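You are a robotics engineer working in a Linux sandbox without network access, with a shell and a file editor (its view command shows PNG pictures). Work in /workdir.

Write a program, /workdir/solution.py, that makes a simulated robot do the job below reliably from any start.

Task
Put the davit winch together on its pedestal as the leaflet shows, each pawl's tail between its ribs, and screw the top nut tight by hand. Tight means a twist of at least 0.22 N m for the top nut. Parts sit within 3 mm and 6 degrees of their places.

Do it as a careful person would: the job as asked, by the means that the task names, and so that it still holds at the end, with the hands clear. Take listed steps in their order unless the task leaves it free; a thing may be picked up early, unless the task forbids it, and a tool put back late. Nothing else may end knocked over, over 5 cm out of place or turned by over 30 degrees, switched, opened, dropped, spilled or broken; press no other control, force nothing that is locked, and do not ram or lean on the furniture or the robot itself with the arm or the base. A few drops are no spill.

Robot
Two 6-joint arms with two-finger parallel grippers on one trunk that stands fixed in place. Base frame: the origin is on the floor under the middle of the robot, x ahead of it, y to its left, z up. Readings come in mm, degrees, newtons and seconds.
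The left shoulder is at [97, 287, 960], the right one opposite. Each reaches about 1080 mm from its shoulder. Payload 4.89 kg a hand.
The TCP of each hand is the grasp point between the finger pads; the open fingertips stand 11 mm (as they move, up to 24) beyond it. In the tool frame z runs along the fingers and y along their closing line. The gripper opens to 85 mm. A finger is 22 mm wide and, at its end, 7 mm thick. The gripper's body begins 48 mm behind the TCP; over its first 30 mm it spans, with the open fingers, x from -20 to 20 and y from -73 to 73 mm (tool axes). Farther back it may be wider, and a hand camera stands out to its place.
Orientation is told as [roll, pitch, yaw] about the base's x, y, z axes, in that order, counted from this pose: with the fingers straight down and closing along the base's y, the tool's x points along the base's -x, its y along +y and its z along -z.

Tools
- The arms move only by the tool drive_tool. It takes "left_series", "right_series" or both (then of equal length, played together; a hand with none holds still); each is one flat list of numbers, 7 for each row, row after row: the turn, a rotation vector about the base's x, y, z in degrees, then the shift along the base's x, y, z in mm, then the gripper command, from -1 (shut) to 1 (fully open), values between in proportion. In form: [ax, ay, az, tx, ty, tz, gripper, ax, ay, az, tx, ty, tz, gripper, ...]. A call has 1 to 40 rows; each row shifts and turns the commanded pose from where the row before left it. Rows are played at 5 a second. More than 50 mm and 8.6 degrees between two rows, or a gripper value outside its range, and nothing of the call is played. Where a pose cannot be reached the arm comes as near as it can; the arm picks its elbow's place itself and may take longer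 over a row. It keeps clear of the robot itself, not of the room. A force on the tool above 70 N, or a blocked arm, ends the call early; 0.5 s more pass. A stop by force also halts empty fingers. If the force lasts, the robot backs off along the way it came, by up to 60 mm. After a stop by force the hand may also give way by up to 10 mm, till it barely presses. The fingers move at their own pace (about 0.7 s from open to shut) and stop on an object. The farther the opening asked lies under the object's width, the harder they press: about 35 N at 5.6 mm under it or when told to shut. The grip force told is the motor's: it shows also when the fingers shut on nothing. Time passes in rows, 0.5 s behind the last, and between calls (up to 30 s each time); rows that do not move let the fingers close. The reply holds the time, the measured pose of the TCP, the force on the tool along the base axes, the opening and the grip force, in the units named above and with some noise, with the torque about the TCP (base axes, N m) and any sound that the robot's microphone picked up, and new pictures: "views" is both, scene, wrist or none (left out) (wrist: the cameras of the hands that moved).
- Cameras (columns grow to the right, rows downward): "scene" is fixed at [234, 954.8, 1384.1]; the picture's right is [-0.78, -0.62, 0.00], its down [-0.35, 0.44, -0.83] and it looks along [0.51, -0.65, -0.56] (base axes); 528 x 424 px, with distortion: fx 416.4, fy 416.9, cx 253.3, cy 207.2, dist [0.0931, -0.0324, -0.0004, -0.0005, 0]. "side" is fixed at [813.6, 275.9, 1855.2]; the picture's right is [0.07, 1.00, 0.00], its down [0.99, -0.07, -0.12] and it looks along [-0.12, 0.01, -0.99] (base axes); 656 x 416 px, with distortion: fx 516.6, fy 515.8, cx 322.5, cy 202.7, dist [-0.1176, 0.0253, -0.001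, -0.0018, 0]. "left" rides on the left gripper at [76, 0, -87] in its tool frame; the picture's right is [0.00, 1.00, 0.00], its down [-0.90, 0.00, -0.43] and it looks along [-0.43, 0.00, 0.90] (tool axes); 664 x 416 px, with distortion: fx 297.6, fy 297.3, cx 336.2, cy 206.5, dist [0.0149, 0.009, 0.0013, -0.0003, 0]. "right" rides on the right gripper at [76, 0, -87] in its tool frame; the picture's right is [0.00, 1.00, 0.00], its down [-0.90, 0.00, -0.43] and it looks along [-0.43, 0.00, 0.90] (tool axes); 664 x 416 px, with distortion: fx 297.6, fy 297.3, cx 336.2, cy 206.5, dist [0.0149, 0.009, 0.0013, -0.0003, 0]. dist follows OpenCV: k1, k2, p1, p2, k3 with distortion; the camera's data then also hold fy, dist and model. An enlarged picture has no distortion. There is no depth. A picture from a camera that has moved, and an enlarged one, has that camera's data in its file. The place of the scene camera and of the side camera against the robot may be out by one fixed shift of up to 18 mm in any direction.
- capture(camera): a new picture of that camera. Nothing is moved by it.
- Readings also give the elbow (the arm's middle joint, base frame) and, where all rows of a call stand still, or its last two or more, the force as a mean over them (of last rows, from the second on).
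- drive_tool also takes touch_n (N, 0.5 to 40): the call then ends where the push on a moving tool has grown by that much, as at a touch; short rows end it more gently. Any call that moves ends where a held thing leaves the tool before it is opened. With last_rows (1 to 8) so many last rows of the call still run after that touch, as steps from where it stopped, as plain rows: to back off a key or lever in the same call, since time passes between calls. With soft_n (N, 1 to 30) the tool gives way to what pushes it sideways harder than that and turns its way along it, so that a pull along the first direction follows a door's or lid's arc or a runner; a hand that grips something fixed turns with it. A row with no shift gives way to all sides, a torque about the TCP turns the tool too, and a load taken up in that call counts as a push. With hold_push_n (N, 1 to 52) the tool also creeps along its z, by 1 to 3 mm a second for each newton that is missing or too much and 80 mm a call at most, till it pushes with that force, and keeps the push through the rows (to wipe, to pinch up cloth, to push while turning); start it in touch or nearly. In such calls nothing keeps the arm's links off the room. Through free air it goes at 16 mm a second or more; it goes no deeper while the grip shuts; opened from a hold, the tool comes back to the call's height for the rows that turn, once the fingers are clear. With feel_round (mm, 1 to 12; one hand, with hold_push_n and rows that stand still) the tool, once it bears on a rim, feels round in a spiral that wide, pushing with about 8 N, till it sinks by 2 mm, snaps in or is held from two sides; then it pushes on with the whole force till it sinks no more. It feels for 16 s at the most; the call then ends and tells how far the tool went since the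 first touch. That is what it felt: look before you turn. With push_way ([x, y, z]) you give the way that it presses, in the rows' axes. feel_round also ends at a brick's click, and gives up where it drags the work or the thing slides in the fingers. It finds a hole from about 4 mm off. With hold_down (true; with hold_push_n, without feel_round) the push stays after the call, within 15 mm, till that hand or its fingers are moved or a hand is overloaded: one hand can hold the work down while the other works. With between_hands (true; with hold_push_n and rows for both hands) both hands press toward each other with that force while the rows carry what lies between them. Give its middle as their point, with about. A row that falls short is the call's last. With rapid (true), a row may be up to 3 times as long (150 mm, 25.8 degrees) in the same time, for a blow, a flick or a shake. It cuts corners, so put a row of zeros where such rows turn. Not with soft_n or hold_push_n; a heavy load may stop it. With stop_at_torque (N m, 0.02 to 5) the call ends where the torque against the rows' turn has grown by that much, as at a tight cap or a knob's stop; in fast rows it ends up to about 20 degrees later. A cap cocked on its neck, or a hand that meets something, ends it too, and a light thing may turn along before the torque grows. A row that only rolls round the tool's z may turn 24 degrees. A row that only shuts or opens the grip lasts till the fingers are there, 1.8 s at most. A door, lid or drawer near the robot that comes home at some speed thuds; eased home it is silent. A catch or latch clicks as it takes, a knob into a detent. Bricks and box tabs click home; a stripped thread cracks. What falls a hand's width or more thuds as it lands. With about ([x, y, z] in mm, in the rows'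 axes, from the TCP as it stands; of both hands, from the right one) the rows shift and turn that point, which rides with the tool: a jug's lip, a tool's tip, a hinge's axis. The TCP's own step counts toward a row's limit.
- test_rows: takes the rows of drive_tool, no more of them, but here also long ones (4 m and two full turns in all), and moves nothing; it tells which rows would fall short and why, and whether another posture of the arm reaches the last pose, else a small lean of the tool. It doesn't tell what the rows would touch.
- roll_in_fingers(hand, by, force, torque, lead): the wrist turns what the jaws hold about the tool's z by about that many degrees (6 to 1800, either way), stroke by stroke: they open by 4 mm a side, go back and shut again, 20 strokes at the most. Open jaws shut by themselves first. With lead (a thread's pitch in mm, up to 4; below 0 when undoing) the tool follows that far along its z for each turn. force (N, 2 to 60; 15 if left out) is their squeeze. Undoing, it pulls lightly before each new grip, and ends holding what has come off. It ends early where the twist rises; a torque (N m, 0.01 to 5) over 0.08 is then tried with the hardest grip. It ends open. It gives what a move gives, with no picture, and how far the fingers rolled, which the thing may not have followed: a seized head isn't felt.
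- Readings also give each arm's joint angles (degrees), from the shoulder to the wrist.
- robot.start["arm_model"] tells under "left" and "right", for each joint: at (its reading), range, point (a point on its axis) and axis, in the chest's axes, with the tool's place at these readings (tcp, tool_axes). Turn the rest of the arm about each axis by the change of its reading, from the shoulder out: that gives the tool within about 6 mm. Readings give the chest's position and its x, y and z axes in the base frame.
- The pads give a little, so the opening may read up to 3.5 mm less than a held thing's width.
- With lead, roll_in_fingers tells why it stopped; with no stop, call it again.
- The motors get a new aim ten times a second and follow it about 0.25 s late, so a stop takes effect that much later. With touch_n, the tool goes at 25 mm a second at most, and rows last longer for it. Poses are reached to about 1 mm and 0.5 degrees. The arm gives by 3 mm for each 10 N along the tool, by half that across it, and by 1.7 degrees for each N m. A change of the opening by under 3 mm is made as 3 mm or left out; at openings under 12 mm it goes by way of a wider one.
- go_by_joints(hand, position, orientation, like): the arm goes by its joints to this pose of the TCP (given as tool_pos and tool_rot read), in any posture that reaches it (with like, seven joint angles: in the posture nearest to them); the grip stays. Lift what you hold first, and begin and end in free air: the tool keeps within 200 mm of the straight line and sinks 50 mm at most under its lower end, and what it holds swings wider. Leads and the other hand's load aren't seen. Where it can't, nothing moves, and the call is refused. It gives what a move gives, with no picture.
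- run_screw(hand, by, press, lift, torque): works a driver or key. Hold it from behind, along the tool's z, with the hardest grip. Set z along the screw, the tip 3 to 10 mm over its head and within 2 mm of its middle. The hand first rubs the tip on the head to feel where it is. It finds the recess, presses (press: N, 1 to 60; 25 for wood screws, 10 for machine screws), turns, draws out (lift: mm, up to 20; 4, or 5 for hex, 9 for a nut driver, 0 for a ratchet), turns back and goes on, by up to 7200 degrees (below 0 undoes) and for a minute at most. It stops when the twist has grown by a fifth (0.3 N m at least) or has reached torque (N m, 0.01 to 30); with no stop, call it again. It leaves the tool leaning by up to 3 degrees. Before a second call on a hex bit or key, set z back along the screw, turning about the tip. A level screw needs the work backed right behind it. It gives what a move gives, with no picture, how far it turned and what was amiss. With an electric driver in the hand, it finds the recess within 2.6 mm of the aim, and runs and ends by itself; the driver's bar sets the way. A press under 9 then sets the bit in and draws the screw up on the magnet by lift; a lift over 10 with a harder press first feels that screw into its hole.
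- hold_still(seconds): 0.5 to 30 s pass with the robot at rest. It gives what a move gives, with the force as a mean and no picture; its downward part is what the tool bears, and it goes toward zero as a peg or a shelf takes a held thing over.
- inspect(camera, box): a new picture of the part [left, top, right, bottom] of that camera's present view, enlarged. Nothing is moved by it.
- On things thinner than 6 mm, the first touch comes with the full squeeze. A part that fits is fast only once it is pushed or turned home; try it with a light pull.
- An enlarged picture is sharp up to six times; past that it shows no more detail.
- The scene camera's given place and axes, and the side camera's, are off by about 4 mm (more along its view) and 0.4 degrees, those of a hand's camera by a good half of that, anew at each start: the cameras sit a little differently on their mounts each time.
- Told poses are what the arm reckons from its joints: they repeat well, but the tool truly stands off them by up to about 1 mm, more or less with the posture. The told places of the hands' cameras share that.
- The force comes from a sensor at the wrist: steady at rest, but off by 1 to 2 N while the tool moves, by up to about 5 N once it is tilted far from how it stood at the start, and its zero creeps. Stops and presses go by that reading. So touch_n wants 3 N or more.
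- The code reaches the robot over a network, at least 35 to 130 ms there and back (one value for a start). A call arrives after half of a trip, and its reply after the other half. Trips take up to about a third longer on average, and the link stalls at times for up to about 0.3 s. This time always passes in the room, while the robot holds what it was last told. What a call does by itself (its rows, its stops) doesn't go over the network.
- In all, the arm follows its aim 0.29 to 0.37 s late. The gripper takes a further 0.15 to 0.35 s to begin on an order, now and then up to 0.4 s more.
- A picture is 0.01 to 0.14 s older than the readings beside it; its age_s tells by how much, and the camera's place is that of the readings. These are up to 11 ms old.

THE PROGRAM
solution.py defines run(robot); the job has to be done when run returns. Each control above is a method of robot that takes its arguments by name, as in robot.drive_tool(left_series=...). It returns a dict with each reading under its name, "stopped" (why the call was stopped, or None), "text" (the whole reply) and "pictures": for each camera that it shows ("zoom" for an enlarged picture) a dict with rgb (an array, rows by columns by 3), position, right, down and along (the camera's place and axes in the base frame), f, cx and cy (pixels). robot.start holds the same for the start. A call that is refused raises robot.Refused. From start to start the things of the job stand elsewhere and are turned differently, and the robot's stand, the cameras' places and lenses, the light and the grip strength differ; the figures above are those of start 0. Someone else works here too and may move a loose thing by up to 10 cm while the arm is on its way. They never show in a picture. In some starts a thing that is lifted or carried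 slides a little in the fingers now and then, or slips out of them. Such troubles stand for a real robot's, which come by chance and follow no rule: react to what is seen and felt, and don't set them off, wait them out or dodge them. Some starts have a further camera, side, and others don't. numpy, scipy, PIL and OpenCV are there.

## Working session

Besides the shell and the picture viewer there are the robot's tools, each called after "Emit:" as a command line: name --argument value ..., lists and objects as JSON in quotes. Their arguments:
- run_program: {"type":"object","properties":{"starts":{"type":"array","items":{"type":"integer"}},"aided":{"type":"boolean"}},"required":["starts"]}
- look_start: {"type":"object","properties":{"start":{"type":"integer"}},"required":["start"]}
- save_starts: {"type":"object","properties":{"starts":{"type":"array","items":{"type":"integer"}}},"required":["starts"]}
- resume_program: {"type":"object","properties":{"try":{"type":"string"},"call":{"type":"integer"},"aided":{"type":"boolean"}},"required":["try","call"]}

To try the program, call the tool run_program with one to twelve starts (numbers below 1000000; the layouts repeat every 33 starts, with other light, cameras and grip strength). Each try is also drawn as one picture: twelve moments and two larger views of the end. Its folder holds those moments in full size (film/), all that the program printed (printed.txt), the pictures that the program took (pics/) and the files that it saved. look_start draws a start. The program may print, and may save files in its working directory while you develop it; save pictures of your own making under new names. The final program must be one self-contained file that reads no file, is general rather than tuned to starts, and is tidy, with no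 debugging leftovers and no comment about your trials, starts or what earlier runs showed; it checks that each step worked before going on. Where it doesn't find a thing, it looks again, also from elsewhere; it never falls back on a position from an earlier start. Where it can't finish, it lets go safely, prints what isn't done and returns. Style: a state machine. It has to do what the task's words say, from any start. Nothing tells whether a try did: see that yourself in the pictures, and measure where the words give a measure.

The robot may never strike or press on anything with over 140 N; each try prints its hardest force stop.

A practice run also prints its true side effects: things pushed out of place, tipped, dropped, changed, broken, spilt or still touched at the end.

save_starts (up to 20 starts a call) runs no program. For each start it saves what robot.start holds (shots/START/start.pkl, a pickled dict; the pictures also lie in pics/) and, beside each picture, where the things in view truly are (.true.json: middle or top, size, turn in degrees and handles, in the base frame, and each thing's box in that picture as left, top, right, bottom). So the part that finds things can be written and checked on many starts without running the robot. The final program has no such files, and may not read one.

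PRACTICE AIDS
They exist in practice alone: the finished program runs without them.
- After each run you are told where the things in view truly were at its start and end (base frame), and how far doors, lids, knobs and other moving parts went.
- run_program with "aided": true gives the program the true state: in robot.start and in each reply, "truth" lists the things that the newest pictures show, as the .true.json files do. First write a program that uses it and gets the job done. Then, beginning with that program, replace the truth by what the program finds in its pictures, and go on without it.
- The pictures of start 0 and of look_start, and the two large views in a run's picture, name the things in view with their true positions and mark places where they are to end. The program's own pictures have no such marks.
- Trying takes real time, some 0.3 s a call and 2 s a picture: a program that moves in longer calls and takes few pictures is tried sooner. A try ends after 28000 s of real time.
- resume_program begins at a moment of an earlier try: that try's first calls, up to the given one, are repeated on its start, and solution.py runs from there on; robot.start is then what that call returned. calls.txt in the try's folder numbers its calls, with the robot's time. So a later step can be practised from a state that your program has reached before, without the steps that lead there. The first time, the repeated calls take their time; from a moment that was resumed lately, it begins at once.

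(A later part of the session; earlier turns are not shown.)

```bash
cd /workdir && cat src/a_geometry.py src/b_parts.py
```

```text
"""Put the davit winch together on its pedestal and screw the top nut tight.

The parts are found by matching their edges in the hand cameras' pictures. For each one a
hand, a grip and a lean are planned against a height map of the bench. The held part and the
pedestal are then measured in one picture, the part is lowered by touch, and a last picture
checks its seat. Lengths are in mm, angles in degrees, forces in newtons.
"""

import itertools
import math
from dataclasses import dataclass, field
from enum import Enum, auto
from functools import cached_property, lru_cache, reduce

import cv2
import numpy as np
from numpy.lib.stride_tricks import sliding_window_view
from scipy.optimize import least_squares
from scipy.spatial.transform import Rotation

# ------------------------------------------------------------------------------ geometry

UP = np.array([0.0, 0.0, 1.0])
FINGERS_DOWN = np.diag([-1.0, 1.0, -1.0])


def turn(vector):
    """The rotation matrix (or matrices) of a rotation vector in degrees."""
    return Rotation.from_rotvec(np.asarray(vector, float), degrees=True).as_matrix()


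def turn_vector(matrix):
    return Rotation.from_matrix(matrix).as_rotvec(degrees=True)


def about_z(angle):
    return turn(np.multiply.outer(angle, UP))


def about_y(angle):
    return turn(np.multiply.outer(angle, [0.0, 1.0, 0.0]))


def unit(v):
    v = np.asarray(v, float)
    return v / (np.linalg.norm(v, axis=-1, keepdims=True) + 1e-12)


def wrap(angle):
    return (angle + 180.0) % 360.0 - 180.0


def shortest_turn(a, b):
    """The rotation vector that takes direction a to direction b."""
    axis = np.cross(a, b)
    return unit(axis) * math.degrees(math.atan2(np.linalg.norm(axis), np.dot(a, b)))


class Pose:
    """A rigid placement: the turn R, then the shift t."""

    def __init__(self, t=(0.0, 0.0, 0.0), R=None):
        self.t = np.array(t, float)
        self.R = np.eye(3) if R is None else np.array(R, float)

    def __matmul__(self, other):
        if isinstance(other, Pose):
            return Pose(self.R @ other.t + self.t, self.R @ other.R)
        return np.asarray(other, float) @ self.R.T + self.t

    def inverse(self):
        return Pose(-self.R.T @ self.t, self.R.T)

    def shifted(self, by):
        return Pose(self.t + by, self.R)

    def raised(self, by):
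        return self.shifted(UP * by)

    def turned(self, vector, about=None):
        """Turned about the outer frame's axes, round a point (its own origin if none)."""
        R, about = turn(vector), self.t if about is None else about
        return Pose(R @ (self.t - about) + about, R @ self.R)

    def nudged(self, step):
        return self.turned(step[3:]).shifted(step[:3])

    def minus(self, other):
        """The nudge that takes the other pose to this one."""
        return np.r_[self.t - other.t, turn_vector(self.R @ other.R.T)]

    def levelled(self):
        return self.turned(shortest_turn(self.R[:, 2], UP))

    @property
    def yaw(self):
        R = self.levelled().R
        return math.degrees(math.atan2(R[1, 0], R[0, 0]))

    @property
    def tilt(self):
        return float(np.linalg.norm(shortest_turn(self.R[:, 2], UP)))


def placed(x, y, z, yaw=0.0):
    return Pose((x, y, z), about_z(yaw))


def spread(shift, angle, axes=None):
    """A pose covariance from standard deviations along and about the given axes."""
    axes = np.kron(np.eye(2), np.eye(3) if axes is None else axes)
    sigma = np.r_[np.broadcast_to(shift, 3), np.broadcast_to(angle, 3)]
    return axes @ np.diag(sigma ** 2.0) @ axes.T


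class Shape:
    """A body as a camera sees it: sharp edges, round flanks, and solids that hide things.

    Each row of edge data holds a point, its tangent and the share of that edge that is
    really there: the circle through a gear's tips is an edge only along the teeth.
    """

    def __init__(self, spacing=1.5):
        self.spacing = spacing
        self.sharp = np.zeros((0, 7))
        self.flanks, self.tubes, self.boxes = [], [], []

    def _add(self, points, tangents, share=1.0):
        self.sharp = np.vstack([self.sharp, np.c_[points, tangents, np.full(len(points), share)]])
        return self

    def circle(self, radius, z, at=(0, 0), arc=(0, 360), share=1.0):
        span = math.radians(arc[1] - arc[0])
        n = max(int(span * radius / self.spacing), int(span * 3))
        a = math.radians(arc[0]) + span * (np.arange(n) + 0.5) / n
        c, s = np.cos(a), np.sin(a)
        return self._add(np.c_[at[0] + radius * c, at[1] + radius * s, np.full(n, z)],
                         np.c_[-s, c, np.zeros(n)], share)

    def line(self, *corners):
        for a, b in zip(np.array(corners, float), np.array(corners[1:], float)):
            n = max(1, round(np.linalg.norm(b - a) / self.spacing))
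            self._add(a + np.outer((np.arange(n) + 0.5) / n, b - a), np.tile(unit(b - a), (n, 1)))
        return self

    def rectangle(self, x0, x1, y0, y1, z):
        return self.line((x0, y0, z), (x1, y0, z), (x1, y1, z), (x0, y1, z), (x0, y0, z))

    def flank(self, radius, z0, z1, at=(0, 0)):
        self.flanks.append((*at, radius, z0, z1, self.spacing))
        return self

    def tube(self, inner, outer, z0, z1, at=(0, 0)):
        self.tubes.append((*at, inner, outer, z0, z1))
        return self

    def box(self, low, high):
        self.boxes.append((np.minimum(low, high), np.maximum(low, high)))
        return self

    def corners(self):
        """For each solid, points whose hull it fills."""
        return ([np.vstack([hoop(outer, z, 36) + (x, y, 0) for z in ends]) for x, y, _, outer, *ends in self.tubes]
                + [np.array(list(itertools.product(*zip(low, high))), float) for low, high in self.boxes])

    def edges(self, eye):
        """The data of all edges, with the flanks' outlines as seen from the eye."""
        rows = [self.sharp]
        for x, y, radius, z0, z1, spacing in self.flanks:
            away = math.hypot(eye[0] - x, eye[1] - y)
            n = int((z1 - z0) * away / math.hypot(away, eye[2] - z1) / spacing) if away > radius else 0
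            for side in (1, -1) if n else ():
                a = math.atan2(eye[1] - y, eye[0] - x) + side * math.acos(radius / away)
                row = np.tile([x + radius * math.cos(a), y + radius * math.sin(a), 0, *UP, 1], (n, 1))
                row[:, 2] = z0 + (z1 - z0) * (np.arange(n) + 0.5) / n
                rows.append(row)
        return np.vstack(rows)

    def hides(self, points, eye, grow):
        """Which points the solids, grown by a margin, hide from the eye."""
        hidden = np.zeros(len(points), bool)
        (px, py, pz), ray = points.T, (eye - points).T
        ray[np.abs(ray) < 1e-9] = 1e-9
        if self.tubes:
            x, y, inner, outer, z0, z1 = np.array(self.tubes).T[..., None]
            lo, hi = np.clip(np.sort([(z0 - grow - pz) / ray[2], (z1 + grow - pz) / ray[2]], axis=0), 0, 1)
            nearest = np.clip(((x - px) * ray[0] + (y - py) * ray[1]) / (ray[0] ** 2 + ray[1] ** 2), lo, hi)
            r = [np.hypot(px - x + s * ray[0], py - y + s * ray[1]) for s in (nearest, lo, hi)]
            walled = (np.maximum(r[1], r[2]) > inner - grow) | (inner == 0)
            hidden |= ((hi > lo) & (r[0] < outer + grow) & walled).any(0)
        if self.boxes:
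            enter, leave = 0.0, 1.0
            for (low, high), start, step in zip(np.array(self.boxes).T[..., None], points.T, ray):
                a, b = (low - grow - start) / step, (high + grow - start) / step
                enter, leave = np.maximum(enter, np.minimum(a, b)), np.minimum(leave, np.maximum(a, b))
            hidden |= (enter < leave).any(0)
        return hidden


def in_sight(points, eye, bodies, grow=-0.3):
    """Which points the eye sees past some placed shapes."""
    clear = np.ones(len(points), bool)
    for shape, pose in bodies:
        back = pose.inverse()
        clear &= ~shape.hides(back @ points, back @ eye, grow)
    return clear


def hoop(radius, z=0.0, count=24):
    return about_z(np.arange(count) * 360 / count)[:, :, 0] * radius + z * UP


# ------------------------------------------------------------- the winch, as the leaflet has it

FLANGE, COLUMN_TOP, DRUM_SEAT = 21.0, 138.0, 23.0
GEAR_PINS = ((0.0, 34.1), (0.0, -34.1))
PAWL_PINS = ((-38.1, -8.0), (38.1, 8.0))
BOARD, RAIL = 9.0, 16.0


@dataclass(frozen=True, eq=False)
class Kind:
    """A sort of part. Its origin is the middle of the underside of what the fingers hold."""
    name: str
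    shape: Shape
    radius: float
    bore: float
    height: float
    colour: str
    rests_at: float = BOARD
    grip_yaws: tuple = ()

    @property
    def round(self):
        return not self.grip_yaws

    @property
    def body(self):
        return [(self.shape, Pose())]

    @cached_property
    def hull(self):
        return np.vstack(self.shape.corners())

    @cached_property
    def extent(self):
        return float(np.hypot(*self.hull.T[:2]).max())

    @property
    def footprint(self):
        return self.extent if self.round else self.radius

    @property
    def most_tilt(self):
        """How far it may be tipped by lying across a rail or a board's edge."""
        return min(40.0, math.degrees(math.atan2(RAIL, self.extent)))


def bored(bore, outer, height, chamfer=0.8, spacing=1.5):
    shape = Shape(spacing).tube(bore, outer, 0, height).circle(bore + chamfer, height).circle(bore, chamfer)
    return shape.circle(bore, height - chamfer) if chamfer else shape


def ring(name, outer, bore, height, colour, rests_at=BOARD):
    shape = bored(bore, outer, height, spacing=outer / 12).circle(outer, height).circle(outer, 0)
    return Kind(name, shape.flank(outer, 0, height), outer, bore, height, colour, rests_at)


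def toothed(name, tip, root, bore, height, chamfer, colour, rests_at=BOARD):
    shape = bored(bore, tip, height, chamfer, spacing=tip / 14)
    shape.circle(tip, height, share=0.3).circle(root, height, share=0.35).circle(tip, 0, share=0.3)
    return Kind(name, shape.flank(tip - 0.15, 0, height), tip, bore, height, colour, rests_at)


def pawl():
    shape = bored(3.45, 6.8, 13, spacing=0.7).flank(6.8, 0, 13).box((6, -1.9, 0), (20.9, 1.9, 13))
    for z in (0, 13):
        shape.circle(6.8, z, arc=(22, 338)).line((6.3, 2.5, z), (20.9, 1.7, z), (20.9, -1.7, z), (6.3, -2.5, z))
    for y in (1.7, -1.7):
        shape.line((20.9, y, 0), (20.9, y, 13))
    return Kind("pawl", shape, 6.8, 3.45, 13, "steel", grip_yaws=(-12, 0, 12, 168, 180, 192))


def feeder_arm():
    shape = Shape(2.0).tube(14.95, 28, 0, 6).box((27, -8.8, 0), (51, 8.8, 6)).box((10, -3.9, 0), (16, 3.9, 6))
    shape.box((45.5, -8.8, -16.5), (51, 8.8, 0)).flank(28, 0, 6)
    shape.circle(15.75, 6, arc=(16, 344)).circle(14.95, 5.2, arc=(16, 344)).circle(14.95, 0.8, arc=(16, 344))
    shape.circle(28, 6, arc=(19, 341)).circle(28, 0, arc=(19, 341))
    shape.line((26.6, 8.8, 6), (51, 8.8, 6), (51, -8.8, 6), (26.6, -8.8, 6))
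    shape.line((14.5, 3.9, 6), (10, 3.9, 6), (10, -3.9, 6), (14.5, -3.9, 6))
    shape.line((51, 8.8, 6), (51, 8.8, -16.5), (51, -8.8, -16.5), (51, -8.8, 6))
    yaws = tuple(end + yaw for end in (0, 180) for yaw in range(-36, 37, 12))
    return Kind("feeder arm", shape, 28, 14.95, 6, "steel", rests_at=29, grip_yaws=yaws)


def shaft():
    shape = Shape(1.0).tube(0, 12.5, 0, 13).tube(0, 11.5, 0, 14).tube(0, 7.45, -50, 0)
    shape.circle(11.5, 14).circle(12.5, 13).circle(12.5, 0).flank(12.5, 0, 13).flank(7.45, -20, 0)
    return Kind("shaft", shape, 12.5, 0, 14, "steel", rests_at=59)


def drum():
    shape = Shape(3.0).tube(20.45, 25, -72, 20).tube(20.45, 29, -72, 0).tube(20.45, 56, -72, -49)
    shape.tube(20.45, 50, -49, -44.5).tube(20.45, 41, -44.5, -40.5)
    shape.circle(24, 21).circle(25, 20).circle(20.45, 21).circle(29, 0)
    shape.circle(56, -72).circle(56, -49).circle(54, -46)
    shape.flank(25, 0, 20).flank(29, -35, 0).flank(56, -72, -49)
    return Kind("drum", shape, 25, 20.45, 21, "steel", rests_at=BOARD + 72)


def pedestal():
    shape = Shape(4.0).box((-85, -80, 0), (85, 80, 12.8)).rectangle(-85, 85, -80, 80, 12.8)
    shape.rectangle(-82.55, -69.4, -45.4, 45.4, 12.8).tube(0, 56, 12.8, 20.4).circle(56, 20.4)
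    shape.tube(0, 16.4, 20, 41.7).flank(14.5, 44, 120).tube(7.95, 14.5, 41.7, 136.8).tube(9, 13, 136, COLUMN_TOP)
    shape.spacing = 1.5
    shape.circle(16.4, 41.7).circle(14.5, 120, arc=(150, 210))
    for radius, z in ((14.5, 136.8), (13, COLUMN_TOP), (9, COLUMN_TOP), (7.95, COLUMN_TOP - 1)):
        shape.circle(radius, z, arc=(-140, 140))
    for side in (1, -1):
        shape.line((-11.9, side * 8.3, 120), (-11.9, side * 8.3, 136))
    for pins, radius, top in ((GEAR_PINS, 4, 40.7), (PAWL_PINS, 3, 37.7)):
        for at in pins:
            shape.tube(0, radius, 20, top - 1, at).tube(0, radius - 1, 20, top, at)
            shape.circle(radius - 1, top, at).circle(radius, top - 1, at).flank(radius, 23, top - 2, at)
    for side, rib in itertools.product((1, -1), (32.8, 43.4)):
        shape.box((side * (rib - 1.5), -side * 3.5, 20), (side * (rib + 1.5), -side * 15.5, 25))
    return shape


def bench():
    """The two boards with their rails and stands, about the middle of the mat."""
    shape = Shape(5.0)
    for y in (-250, 250):
        shape.box((-140, y - 130, 0), (140, y + 130, BOARD)).rectangle(-140, 140, y - 130, y + 130, BOARD)
    for x, y, gap, half in ((-74.5, 328, 33.5, 42), (-89.5, 222, 25.5, 31), (85.5, 175, 33.5, 42),
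                            (103.5, -155, 19.3, 24), (103.5, -235, 19.3, 24)):
        for rail in (x - gap, x + gap):
            shape.box((rail - 2.2, y - half, 0), (rail + 2.2, y + half, RAIL))
    return shape.tube(0, 24, 0, 29, (95.5, -335)).tube(0, 11.5, 0, 37, (-29.5, -350))


def leaflet():
    """A generous wedge round the leaflet, which leans back behind the mat."""
    shape = Shape()
    for step in range(14):
        shape.box((155 + 8 * step, -235, 0), (400, 235, 20 * step + 20))
    return shape


BUSH = ring("bush", 7, 4.45, 16, "white")
SPACER = ring("spacer", 19, 14.95, 16, "white")
BEARING = ring("bearing", 20, 14.95, 20, "dark")
WASHER = ring("washer", 24, 14.95, 4, "red", RAIL)
STRIPPER = ring("stripper ring", 31, 25.5, 5, "brass", RAIL)
UPPER_JAW = ring("upper jaw", 42, 25.5, 7, "blue", RAIL)
GEAR = toothed("gear", 15.4, 13.2, 7.45, 13, 0, "brass")
LOWER_JAW = toothed("lower jaw", 42, 40.5, 25.5, 8, 0, "dark", RAIL)
NUT = toothed("top nut", 26.1, 24.6, 15, 16, 0, "dark")
PAWL, FEEDER, SHAFT, DRUM = pawl(), feeder_arm(), shaft(), drum()
PEDESTAL, BENCH, LEAFLET = pedestal(), bench(), leaflet()


@dataclass(frozen=True, eq=False)
class Step:
    """A part's seat on the pedestal, and how far above it the part first meets what guides it.

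    The guide is the pedestal itself, or else the seated part of the given kind.
    """
    kind: Kind
    seat: Pose
    travel: float
    guide: Kind = None

    @property
    def mouth(self):
        """Points round the top of the guide, in the seat's frame."""
        return hoop(self.kind.bore - 0.5 if self.kind.bore else 9.0, self.travel + self.kind.hull[:, 2].min() * self.kind.round)


def stacked(kind, z, meets, guide=None, yaw=0.0):
    return Step(kind, placed(0, 0, z, yaw), meets - z, guide)


STEPS = [
    *(Step(BUSH, placed(*at, FLANGE), 19.7) for at in GEAR_PINS),
    *(Step(GEAR, placed(*at, FLANGE), 16.0, BUSH) for at in GEAR_PINS),
    *(Step(PAWL, placed(*at, FLANGE, yaw), 16.7) for at, yaw in zip(PAWL_PINS, (90, -90))),
    stacked(WASHER, 42.2, COLUMN_TOP),
    stacked(BEARING, 46.2, COLUMN_TOP),
    stacked(SPACER, 66.2, COLUMN_TOP),
    stacked(BEARING, 82.2, COLUMN_TOP),
    stacked(DRUM, DRUM_SEAT + 72, COLUMN_TOP + 72),
    stacked(LOWER_JAW, 95, 116, DRUM),
    stacked(STRIPPER, 103, 116, DRUM),
    stacked(UPPER_JAW, 108, 116, DRUM),
    stacked(WASHER, 116, COLUMN_TOP),
    stacked(FEEDER, 120, COLUMN_TOP, yaw=180),
    stacked(SHAFT, COLUMN_TOP, COLUMN_TOP + 50),
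    stacked(NUT, COLUMN_TOP, COLUMN_TOP + 14),
]
```

```bash
cd /workdir && cat src/c_vision.py src/d_robot.py
```

```text
# -------------------------------------------------------------------------------- vision


# The parts' colours as tints against the picture's brightness, and how far these scatter.
COLOURS = {
    "white": ((0.05, 0.01, 0.55), (0.20, 0.08, 0.30)),
    "steel": ((0.05, 0.04, -0.45), (0.22, 0.08, 0.35)),
    "dark": ((-0.03, 0.0, -0.80), (0.22, 0.08, 0.30)),
    "brass": ((1.15, 0.33, -0.55), (0.30, 0.10, 0.60)),
    "red": ((1.25, -0.23, -0.15), (0.35, 0.12, 0.50)),
    "blue": ((-0.98, 0.05, -0.25), (0.30, 0.12, 0.50)),
}


@dataclass
class Fit:
    """A measured pose, its covariance, and the share of the expected edges that were seen."""
    pose: Pose
    cov: np.ndarray
    support: float = 0.0

    def loosened(self, shift, angle, axes=None):
        return Fit(self.pose, self.cov + spread(shift, angle, axes), self.support)

    def seen_from(self, frame):
        """The same fit, told in another frame."""
        both = np.kron(np.eye(2), frame.R)
        return Fit(frame.inverse() @ self.pose, both.T @ self.cov @ both, self.support)

    def disagreement(self, other):
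        """How many standard deviations lie between two fits."""
        gap = other.pose.minus(self.pose)
        return math.sqrt(gap @ np.linalg.solve(self.cov + other.cov, gap))

    def fused(self, other):
        gain = self.cov @ np.linalg.inv(self.cov + other.cov)
        return Fit(self.pose.nudged(gain @ other.pose.minus(self.pose)), self.cov - gain @ self.cov, other.support)


def tilted(pose, height, most, step=8.0):
    """A pose tipped every way, by up to an angle, about a point on its axis."""
    angles = [(0.0, 0.0)] + [(angle, way) for angle in np.arange(step, most + 1, step)
                             for way in np.linspace(0, 360, int(2 * math.pi * angle / step), endpoint=False)]
    return [pose.turned(pose.R @ about_z(way) @ (angle, 0, 0), pose @ (0, 0, height)) for angle, way in angles]


def tint(rgb):
    """Colour as logarithms: red over blue, green over the two others, and brightness."""
    red, green, blue = np.moveaxis(np.log(np.asarray(rgb, np.float32) + 8), -1, 0)
    return np.stack([red - blue, green - (red + blue) / 2, (red + green + blue) / 3], -1)


def annulus(inner, outer):
    """A kernel that averages over a ring, with radii in cells."""
    n = math.ceil(outer)
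    radius = np.hypot(*np.mgrid[-n:n + 1, -n:n + 1])
    kernel = np.clip(outer + 0.5 - radius, 0, 1) * np.clip(radius - inner + 0.5, 0, 1)
    return (kernel / kernel.sum()).astype(np.float32)


def rim_match(field_, radius):
    """How well a circle, with a radius in cells, agrees with a grain field at each place."""
    weight = annulus(radius - 0.5, radius + 0.5)
    n = len(weight) // 2
    angle = 2 * np.arctan2(*np.mgrid[-n:n + 1, -n:n + 1])
    return sum(cv2.filter2D(field_[..., k], -1, weight * wave(angle)) for k, wave in enumerate((np.cos, np.sin)))


def peaks(score, gap, count, least):
    """Indices of the highest values of a map, some cells apart."""
    score, found = score.copy(), []
    while len(found) < count and score.max() > least:
        at = np.unravel_index(score.argmax(), score.shape)
        found.append(at)
        score[..., max(at[-2] - gap, 0):at[-2] + gap + 1, max(at[-1] - gap, 0):at[-1] + gap + 1] = least
    return found


def pedestal_guesses(views):
    """Points under a bronze disc on a blue plate, on which the views agree best."""
    cell = 8.0
    grid = np.stack(np.meshgrid(np.arange(540, 1000, 15.0), np.arange(150, 1250, cell),
                                np.arange(-1000, 1000, cell), indexing="ij"), -1)[..., [1, 2, 0]]
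    score = np.zeros(grid.shape[:3])
    for view, level in itertools.product(views, range(len(grid))):
        uv = view.project(grid[level] + 16 * UP)
        warmth = tint(view.sample(uv))[..., 0] * view.inside(uv)
        bronze = cv2.filter2D(np.clip((warmth - 0.6) / 0.25, 0, 1), -1, annulus(0, 50 / cell))
        blue = cv2.filter2D(np.clip((-warmth - 0.2) / 0.2, 0, 1), -1, annulus(62 / cell, 80 / cell))
        score[level] += np.sqrt(np.maximum(bronze * blue, 0))
    return [grid[at] for at in peaks(score, 10, 3, 0.2)]


def grain(image, sigma=0.9, floor=3.0):
    """Edge direction at each pixel as a doubled angle; its size nears 1 at clear edges."""
    smooth = cv2.GaussianBlur(image, (0, 0), sigma)
    gx = cv2.Sobel(smooth, cv2.CV_32F, 1, 0) * (sigma / 8)
    gy = cv2.Sobel(smooth, cv2.CV_32F, 0, 1) * (sigma / 8)
    xx, yy, xy = (gx * gx).sum(2), (gy * gy).sum(2), (gx * gy).sum(2)
    field_ = np.dstack([xx - yy, 2 * xy]) / (xx + yy + floor ** 2)[..., None]
    return cv2.GaussianBlur(field_, (0, 0), 0.8)


def doubled(normals):
    return np.c_[normals[:, 0] ** 2 - normals[:, 1] ** 2, 2 * normals[:, 0] * normals[:, 1]]


class View:
    """One picture, the camera's pose, and the bodies that may stand in its way."""

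    def __init__(self, picture, pose=None, screens=()):
        axes = np.array([picture["right"], picture["down"], picture["along"]]).T
        self.pose = pose or Pose(picture["position"], Rotation.from_matrix(axes).as_matrix())
        self.focal = np.array([picture["f"], picture.get("fy", picture["f"])])
        self.centre = np.array([picture["cx"], picture["cy"]])
        self.dist = np.array(picture.get("dist", np.zeros(5)), float)
        self.image = picture["rgb"].astype(np.float32)
        self.smooth = cv2.GaussianBlur(self.image, (0, 0), 0.9)
        self.size = np.array(self.image.shape[1::-1])
        self.screens = list(screens)
        self.brightness = np.median(tint(self.image[::4, ::4])[..., 2])
        self._grains = {}

    def project(self, points):
        local = (points - self.pose.t) @ self.pose.R
        uv = local[..., :2] / np.maximum(local[..., 2:], 1.0)
        if self.dist.any():
            r2 = np.minimum((uv * uv).sum(-1, keepdims=True), 2.0)
            uv = uv * (1 + r2 * (self.dist[0] + r2 * self.dist[1]))
        return uv * self.focal + self.centre

    def pixel_size(self, point):
        return float((point - self.pose.t) @ self.pose.R[:, 2]) / self.focal[0]

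    def inside(self, uv, border=0):
        return ((uv >= border) & (uv <= self.size - 1 - border)).all(-1)

    def sample(self, uv):
        uv = np.asarray(uv, np.float32)
        return cv2.remap(self.smooth, uv[..., 0], uv[..., 1], cv2.INTER_LINEAR,
                         borderMode=cv2.BORDER_REPLICATE)

    def likeness(self, rgb, colour):
        """How well pixels match a colour, from 0 to 1."""
        typical, scatter = COLOURS[colour]
        return np.exp(-0.5 * (((tint(rgb) - (0, 0, self.brightness) - typical) / scatter) ** 2).sum(-1))

    def shows(self, points, others=()):
        """Which points lie in the picture, clear of the screens and of the other bodies."""
        return self.inside(self.project(points), 3) & in_sight(points, self.pose.t, [*self.screens, *others], 1.0)

    def visible(self, body, pose, others=(), most=1500):
        """The visible edge data of a body (a list of placed shapes), in the body's frame."""
        eye = pose.inverse() @ self.pose.t
        found = [(where, shape.edges(where.inverse() @ eye)) for shape, where in body]
        edges = np.vstack([np.c_[where @ e[:, :3], e[:, 3:6] @ where.R.T, e[:, 6]] for where, e in found])
        edges = edges[self.inside(self.project(pose @ edges[:, :3]), 3)]
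        edges = edges[::1 + len(edges) // most]
        edges = edges[self.shows(pose @ edges[:, :3], others)]
        return edges[in_sight(edges[:, :3], eye, body, -0.3)]

    def trace(self, edges, pose):
        """The pixels of edge points, and the edges' normals there."""
        uv = self.project(pose @ edges[:, :3])
        along = unit(self.project(pose @ (edges[:, :3] + 0.1 * edges[:, 3:6])) - uv)
        return uv, np.c_[-along[:, 1], along[:, 0]]

    def scan(self, body, pose, reach, others=(), span=60):
        """Slide a body across the picture, shrunk till it spans so many pixels; its best score and pose."""
        edges = self.visible(body, pose, others, 350)
        if len(edges) < 15:
            return -1.0, pose
        uv, normals = self.trace(edges, pose)
        pixel = self.pixel_size(pose @ edges[:, :3].mean(0))
        step = int(np.clip(round(np.ptp(uv, axis=0).max() / span), 1, 6))
        n = min(int(reach / pixel / step) + 1, 100)
        if step not in self._grains:
            whole = self.image[:self.size[1] // step * step, :self.size[0] // step * step]
            small = cv2.resize(whole, None, fx=1 / step, fy=1 / step, interpolation=cv2.INTER_AREA)
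            self._grains[step] = np.pad(grain(small), ((102, 102), (102, 102), (0, 0)))
        corner = np.rint((uv + 0.5) / step - 0.5).astype(int) + 102 - n
        windows = sliding_window_view(self._grains[step], (2 * n + 1, 2 * n + 1), (0, 1))
        weights = (doubled(normals) * edges[:, 6:] / edges[:, 6].sum()).astype(np.float32)
        score = np.tensordot(weights, windows[corner[:, 1], corner[:, 0]], 2)
        _, best, _, (u, v) = cv2.minMaxLoc(score)
        return best, pose.shifted(self.pose.R[:, :2] @ (np.array([u - n, v - n]) * step * pixel))

    def nearest_edges(self, uv, normals, reach):
        """Offsets along the normals to the likeliest edge within reach, NaN where there is none."""
        s = np.arange(-round(reach) - 2, round(reach) + 2.01, 0.5)
        at = uv[:, None] + s[None, :, None] * normals[:, None]
        along = 1.5 * normals[:, None, ::-1] * (1, -1)
        before, after = self.sample(at - along), self.sample(at + along)
        profile = (before + self.sample(at) + after) / 3
        slope, s = np.linalg.norm(profile[:, 4:] - profile[:, :-4], axis=2), s[2:-2]
        left, here, right = slope[:, :-2], slope[:, 1:-1], slope[:, 2:]
        least = np.maximum(6, 1.2 * np.linalg.norm(after - before, axis=2)[:, 3:-3])
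        merit = np.where((here >= left) & (here > right) & (here > least),
                         np.sqrt(here) * np.exp(-1.5 * (s[1:-1] / reach) ** 2), 0)
        at = np.arange(len(uv)), merit.argmax(1)
        fine = 0.25 * (left[at] - right[at]) / np.minimum(left[at] - 2 * here[at] + right[at], -1e-6)
        return np.where(merit[at] > 0, s[1:-1][at[1]] + fine, np.nan)

    def refine(self, body, start, prior, others=(), widest=10.0):
        """Pull a body's edges onto the picture's, weighed against the prior fit."""
        pose, stiffness = start, np.linalg.inv(prior.cov)
        for reach in np.geomspace(widest, 2, 6 if widest > 4 else 3):
            edges = self.visible(body, pose, others)
            if len(edges) < 15:
                return Fit(prior.pose, prior.cov)
            uv, normals = self.trace(edges, pose)
            offset = self.nearest_edges(uv, normals, reach)
            seen, expected = np.isfinite(offset), edges[:, 6].sum()
            goal, normals, edges = (uv + offset[:, None] * normals)[seen], normals[seen], edges[seen]
            for _ in range(3):
                world = pose @ edges[:, :3]
                local = (world - self.pose.t) @ self.pose.R
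                miss = ((self.project(world) - goal) * normals).sum(1)
                pull = np.c_[normals, -(normals * local[:, :2]).sum(1) / local[:, 2]]
                pull = (pull * self.focal[0] / local[:, 2:]) @ self.pose.R.T
                jacobian = np.c_[pull, np.cross(world - pose.t, pull) * math.pi / 180]
                # Neighbouring edge points err together, so they count as some forty readings.
                weight = min(1.0, 40 / expected) / 0.5 ** 2 / (1 + (miss / max(reach / 3, 0.8)) ** 2) ** 2
                information = jacobian.T @ (jacobian * weight[:, None]) + stiffness
                force = jacobian.T @ (weight * miss) + stiffness @ pose.minus(prior.pose)
                pose = pose.nudged(-np.linalg.solve(information, force))
        return Fit(pose, np.linalg.inv(information), np.exp(-0.5 * miss ** 2).sum() / expected)

    def fits(self, body, prior, reach, guesses=(), others=(), span=60):
        """Fits of a body within reach of the prior pose or of other guesses at it, the best first."""
        scans = [self.scan(body, guess, reach, others, span) for guess in [prior.pose, *guesses]]
        starts = [scans[0][1]]
        for _, pose in sorted(scans[1:], key=lambda scan: -scan[0]):
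            if len(starts) < 6 and all(np.linalg.norm(pose.minus(s)) > 10 for s in starts[1:]):
                starts.append(pose)
        fits = [self.refine(body, self.refine(body, start, prior, others).pose, prior, others, 4) for start in starts]
        return sorted(fits, key=lambda fit: -fit.support)

    def locate(self, *arguments, **options):
        return self.fits(*arguments, **options)[0]

    def doubted(self, fit, size):
        """A fit with the doubt added that lies in the camera's pose and in a body's apparent size."""
        sight = fit.pose.t - self.pose.t
        along = np.r_[sight * 0.05 / size, 0, 0, 0]
        return Fit(fit.pose, fit.cov + np.outer(along, along), fit.support).loosened(0.25, 0.4)


# --------------------------------------------------------------------- hands and their arms

FULL_OPENING = 85.2
PAD_HALF_WIDTH = 11.0


def fingertip(opening):
    """How far the fingertips stand beyond the TCP; they swing on 57.5 mm links."""
    return math.sqrt(57.5 ** 2 - (opening / 2 - 5.5) ** 2) - 33.0


@lru_cache(maxsize=None)
def finger_shape(opening):
    """The fingers, their linkage and the palm as boxes in the tool frame."""
    shape, half, tip = Shape(), opening / 2, fingertip(opening)
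    elbow = np.array([58 + opening / 15, -64 - opening / 3.6])
    for side in (1, -1):
        def box(x, y0, y1, z0, z1):
            shape.box((-x, side * y0, z0), (x, side * y1, z1))
        box(PAD_HALF_WIDTH, half, half + 7.5, tip - 38, tip)
        box(10, half + 7, half + 14, tip - 44, tip - 6)
        box(15, half + 1, half + 31, tip - 54, tip - 38)
        box(14, 30, elbow[0] + 6, -95, elbow[1] + 12)
        for x, a, b in ((19.5, (13, -77), (half + 7.5, tip - 44)), (14, elbow, (half + 25, tip - 48))):
            for y, z in np.linspace(a, b, 6)[:-1]:
                box(x, y - 6.5, y + 6.5, z - 6.5, z + 6.5)
    return shape.box((-15, -25, -100), (15, 25, -49)).box((-15, -41, -100), (15, 41, -62))


def cladding(boxes, gap):
    """Points all over the faces of some boxes."""
    points = []
    for low, high in boxes:
        grid = np.stack(np.meshgrid(*(np.linspace(a, b, int((b - a) / gap) + 2)
                                      for a, b in zip(low, high))), -1).reshape(-1, 3)
        points.append(grid[((grid == low) | (grid == high)).any(1)])
    return np.vstack(points).astype(np.float32)


@lru_cache(maxsize=None)
def hand_points(opening):
    """Points on the pads, and points on the rest of the hand with its camera, in the tool frame."""
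    boxes = finger_shape(opening).boxes + (
        Shape().box((-38, -38, -200), (38, 38, -100)).box((-56, -16, -122), (-30, 16, -82))
        .box((63, -13, -116), (97, 13, -81)).box((38, -6, -128), (70, 6, -100))).boxes
    front = fingertip(opening) - 10
    return (cladding([box for box in boxes if box[1][2] > front], 5.5),
            cladding([box for box in boxes if box[1][2] <= front], 14.0))


def hand_turn(yaw, lean):
    """The tool's axes for a lean about its closing line; a positive one puts the camera on top."""
    return about_z(yaw) @ about_y(lean) @ FINGERS_DOWN


def turn_between(a, b):
    """The angle between orientations, for any number of them at once."""
    return np.degrees(np.arccos(np.clip(((a * b).sum((-1, -2)) - 1) / 2, -1, 1)))


class Trouble(Exception):
    """A step that didn't work; the state machine decides what follows."""


class Arm:
    """One arm with its hand and camera: what it can reach, its moves and its pictures."""

    def __init__(self, robot, name):
        self.robot, self.name, self.reply = robot, name, robot.start
        self.opening = FULL_OPENING
        picture = robot.start["pictures"][name]
        self.lens = View(picture)
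        self.mount = self.tool.inverse() @ self.lens.pose
        self.side = 1 if name == "left" else -1
        model = robot.start["arm_model"][name]
        chest = Pose(robot.start["chest position"], np.array(robot.start["chest axes"]).T)
        base, shoulder, _, elbow, wrist, knuckle, _ = chest @ np.array(model["point"])
        tcp, across = chest @ model["tcp"], chest.R @ model["axis"][1]
        roll_axis = chest.R @ model["axis"][5]

        def in_plane(v):
            return float(np.linalg.norm(v - (v @ across) * across))
        self.base = np.r_[base[:2], shoulder[2]]
        self.links = in_plane(elbow - shoulder), in_plane(wrist - elbow)
        self.sideways = float((tcp - base) @ across)
        self.wrist_offset = abs((tcp - knuckle) @ roll_axis)
        self.tool_length = abs((tcp - knuckle) @ self.tool.R[:, 2])

    def reading(self, key):
        return self.reply[f"{self.name}_{key}"]

    @property
    def tool(self):
        R = Rotation.from_euler("xyz", self.reading("tool_rot"), degrees=True).as_matrix()
        return Pose(self.reading("tool_pos"), R @ FINGERS_DOWN)

    @property
    def width(self):
        return self.reading("gripper_width")

    def posture(self, t, R):
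        """For tool poses: the arm's spare reach, the wrist's roll, and points along its links."""
        forward = R[..., 2]
        centre = t - self.tool_length * forward
        flat = centre - self.base
        radius = np.hypot(flat[..., 0], flat[..., 1])
        swing = np.arctan2(flat[..., 1], flat[..., 0]) - np.arcsin(np.clip(self.sideways / radius, -1, 1))
        across = np.stack([-np.sin(swing), np.cos(swing), 0 * swing], -1)
        outward = unit(np.cross(forward, across))
        knuckle = centre - self.wrist_offset * outward
        wrist = knuckle - self.sideways * across
        stretch = np.linalg.norm(wrist - self.base, axis=-1)
        spare = np.minimum(sum(self.links) - stretch, stretch - 230)
        spare = np.where(np.abs((forward * across).sum(-1)) > 0.85, -100.0, spare)
        roll = np.degrees(np.arctan2((R[..., 1] * outward).sum(-1), -(R[..., 0] * outward).sum(-1)))
        forearm = wrist + 0.15 * (self.base - wrist)
        return spare, roll, np.stack([centre, knuckle, (knuckle + wrist) / 2, wrist, forearm], -2)

    def reaches(self, t, R, spare_reach=8.0, spare_roll=10.0):
        spare, roll, _ = self.posture(t, R)
        return (spare > spare_reach) & (np.abs(roll) < 175 - spare_roll)

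    def effort(self, start, t, R):
        """The turn that it takes to get from one pose to others, within the wrist's range."""
        roll = self.posture(t, R)[1] - self.posture(start.t, start.R)[1]
        return np.hypot(roll, np.degrees(np.arccos(np.clip(R[..., 2] @ start.R[:, 2], -1, 1))))

    def swing(self, a, b):
        """Poses along a straight move, turning the way round that the wrist's range allows."""
        def split(pose):
            lean = shortest_turn(-UP, pose.R[:, 2])
            upright = turn(-lean) @ pose.R @ FINGERS_DOWN
            yaw = math.degrees(math.atan2(upright[1, 0], upright[0, 0]))
            towards = math.degrees(math.atan2(*(pose.t - self.base)[1::-1]))
            expected = towards - float(self.posture(pose.t, pose.R)[1])
            return np.r_[pose.t, lean, expected + wrap(yaw - expected)]
        a, b = split(a), split(b)
        change = b - a
        rows = max(np.linalg.norm(change[:3]) / 35, (np.linalg.norm(change[3:6]) + abs(change[6])) / 8)
        return [Pose(s[:3], turn(s[3:6]) @ about_z(s[6]) @ FINGERS_DOWN)
                for s in np.linspace(a, b, int(rows) + 2)]

    def drive(self, poses, **options):
        """Play the poses as rows; the reason for an early end, or None."""
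        rows, grip = [], self.opening / FULL_OPENING * 2 - 1
        for before, after in zip([self.tool, *poses], poses):
            step = after.minus(before)
            rows.append([*step[3:], *step[:3], grip])
        return self.play(rows, **options)

    def play(self, rows, **options):
        for first in range(0, len(rows), 40):
            series = [round(float(value), 4) for row in rows[first:first + 40] for value in row]
            self.reply = self.robot.drive_tool(**{f"{self.name}_series": series}, **options)
            if self.reply["stopped"]:
                return self.reply["stopped"]
        return None

    def move(self, *goals):
        """Go through the goals in straight lines and come to rest at the last."""
        poses = [self.tool]
        for goal in goals:
            start, change = poses[-1], goal.minus(poses[-1])
            rows = int(max(np.linalg.norm(change[:3]) / 45, np.linalg.norm(change[3:]) / 8.4)) + 1
            poses += [start.nudged(change * (k + 1) / rows) for k in range(rows)]
        stopped = self.drive(poses[1:] + [poses[-1]])
        if stopped:
            raise Trouble(f"the {self.name} arm was stopped: {stopped}")

    def settle(self, goal, within=0.15):
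        """Trim the pose until the readings agree with the goal."""
        for _ in range(4):
            miss = goal.minus(self.tool)
            if np.linalg.norm(miss[:3]) < within and np.linalg.norm(miss[3:]) < 0.3:
                return
            self.move(goal)

    def creep(self, shift, speed, touch):
        """Shift the tool slowly; True if a touch ended the move."""
        rows = max(1, math.ceil(np.linalg.norm(shift) / (speed / 5)))
        start = self.tool
        return bool(self.drive([start.shifted(shift * (k + 1) / rows) for k in range(rows)], touch_n=touch))

    def set_opening(self, opening):
        self.opening = float(np.clip(opening, 0, FULL_OPENING))
        self.drive([self.tool] * 2)

    def photograph(self, points, screens=()):
        """An enlarged picture that just takes in the given points."""
        camera = self.tool @ self.mount
        self.lens.pose = camera
        uv = self.lens.project(np.asarray(points, float))
        middle, size = (uv.min(0) + uv.max(0)) / 2, self.lens.size
        half = size / 2 * np.clip((np.ptp(uv, axis=0) / size).max(), 1 / 6, 1)
        middle = np.clip(middle, half, size - half)
        box = np.rint(np.r_[middle - half, middle + half]).astype(int).tolist()
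        picture = self.robot.inspect(camera=self.name, box=box)["pictures"]["zoom"]
        view = View(picture, camera, [(finger_shape(round(self.width)), self.tool), *screens])
        view.tool = self.tool
        return view
```

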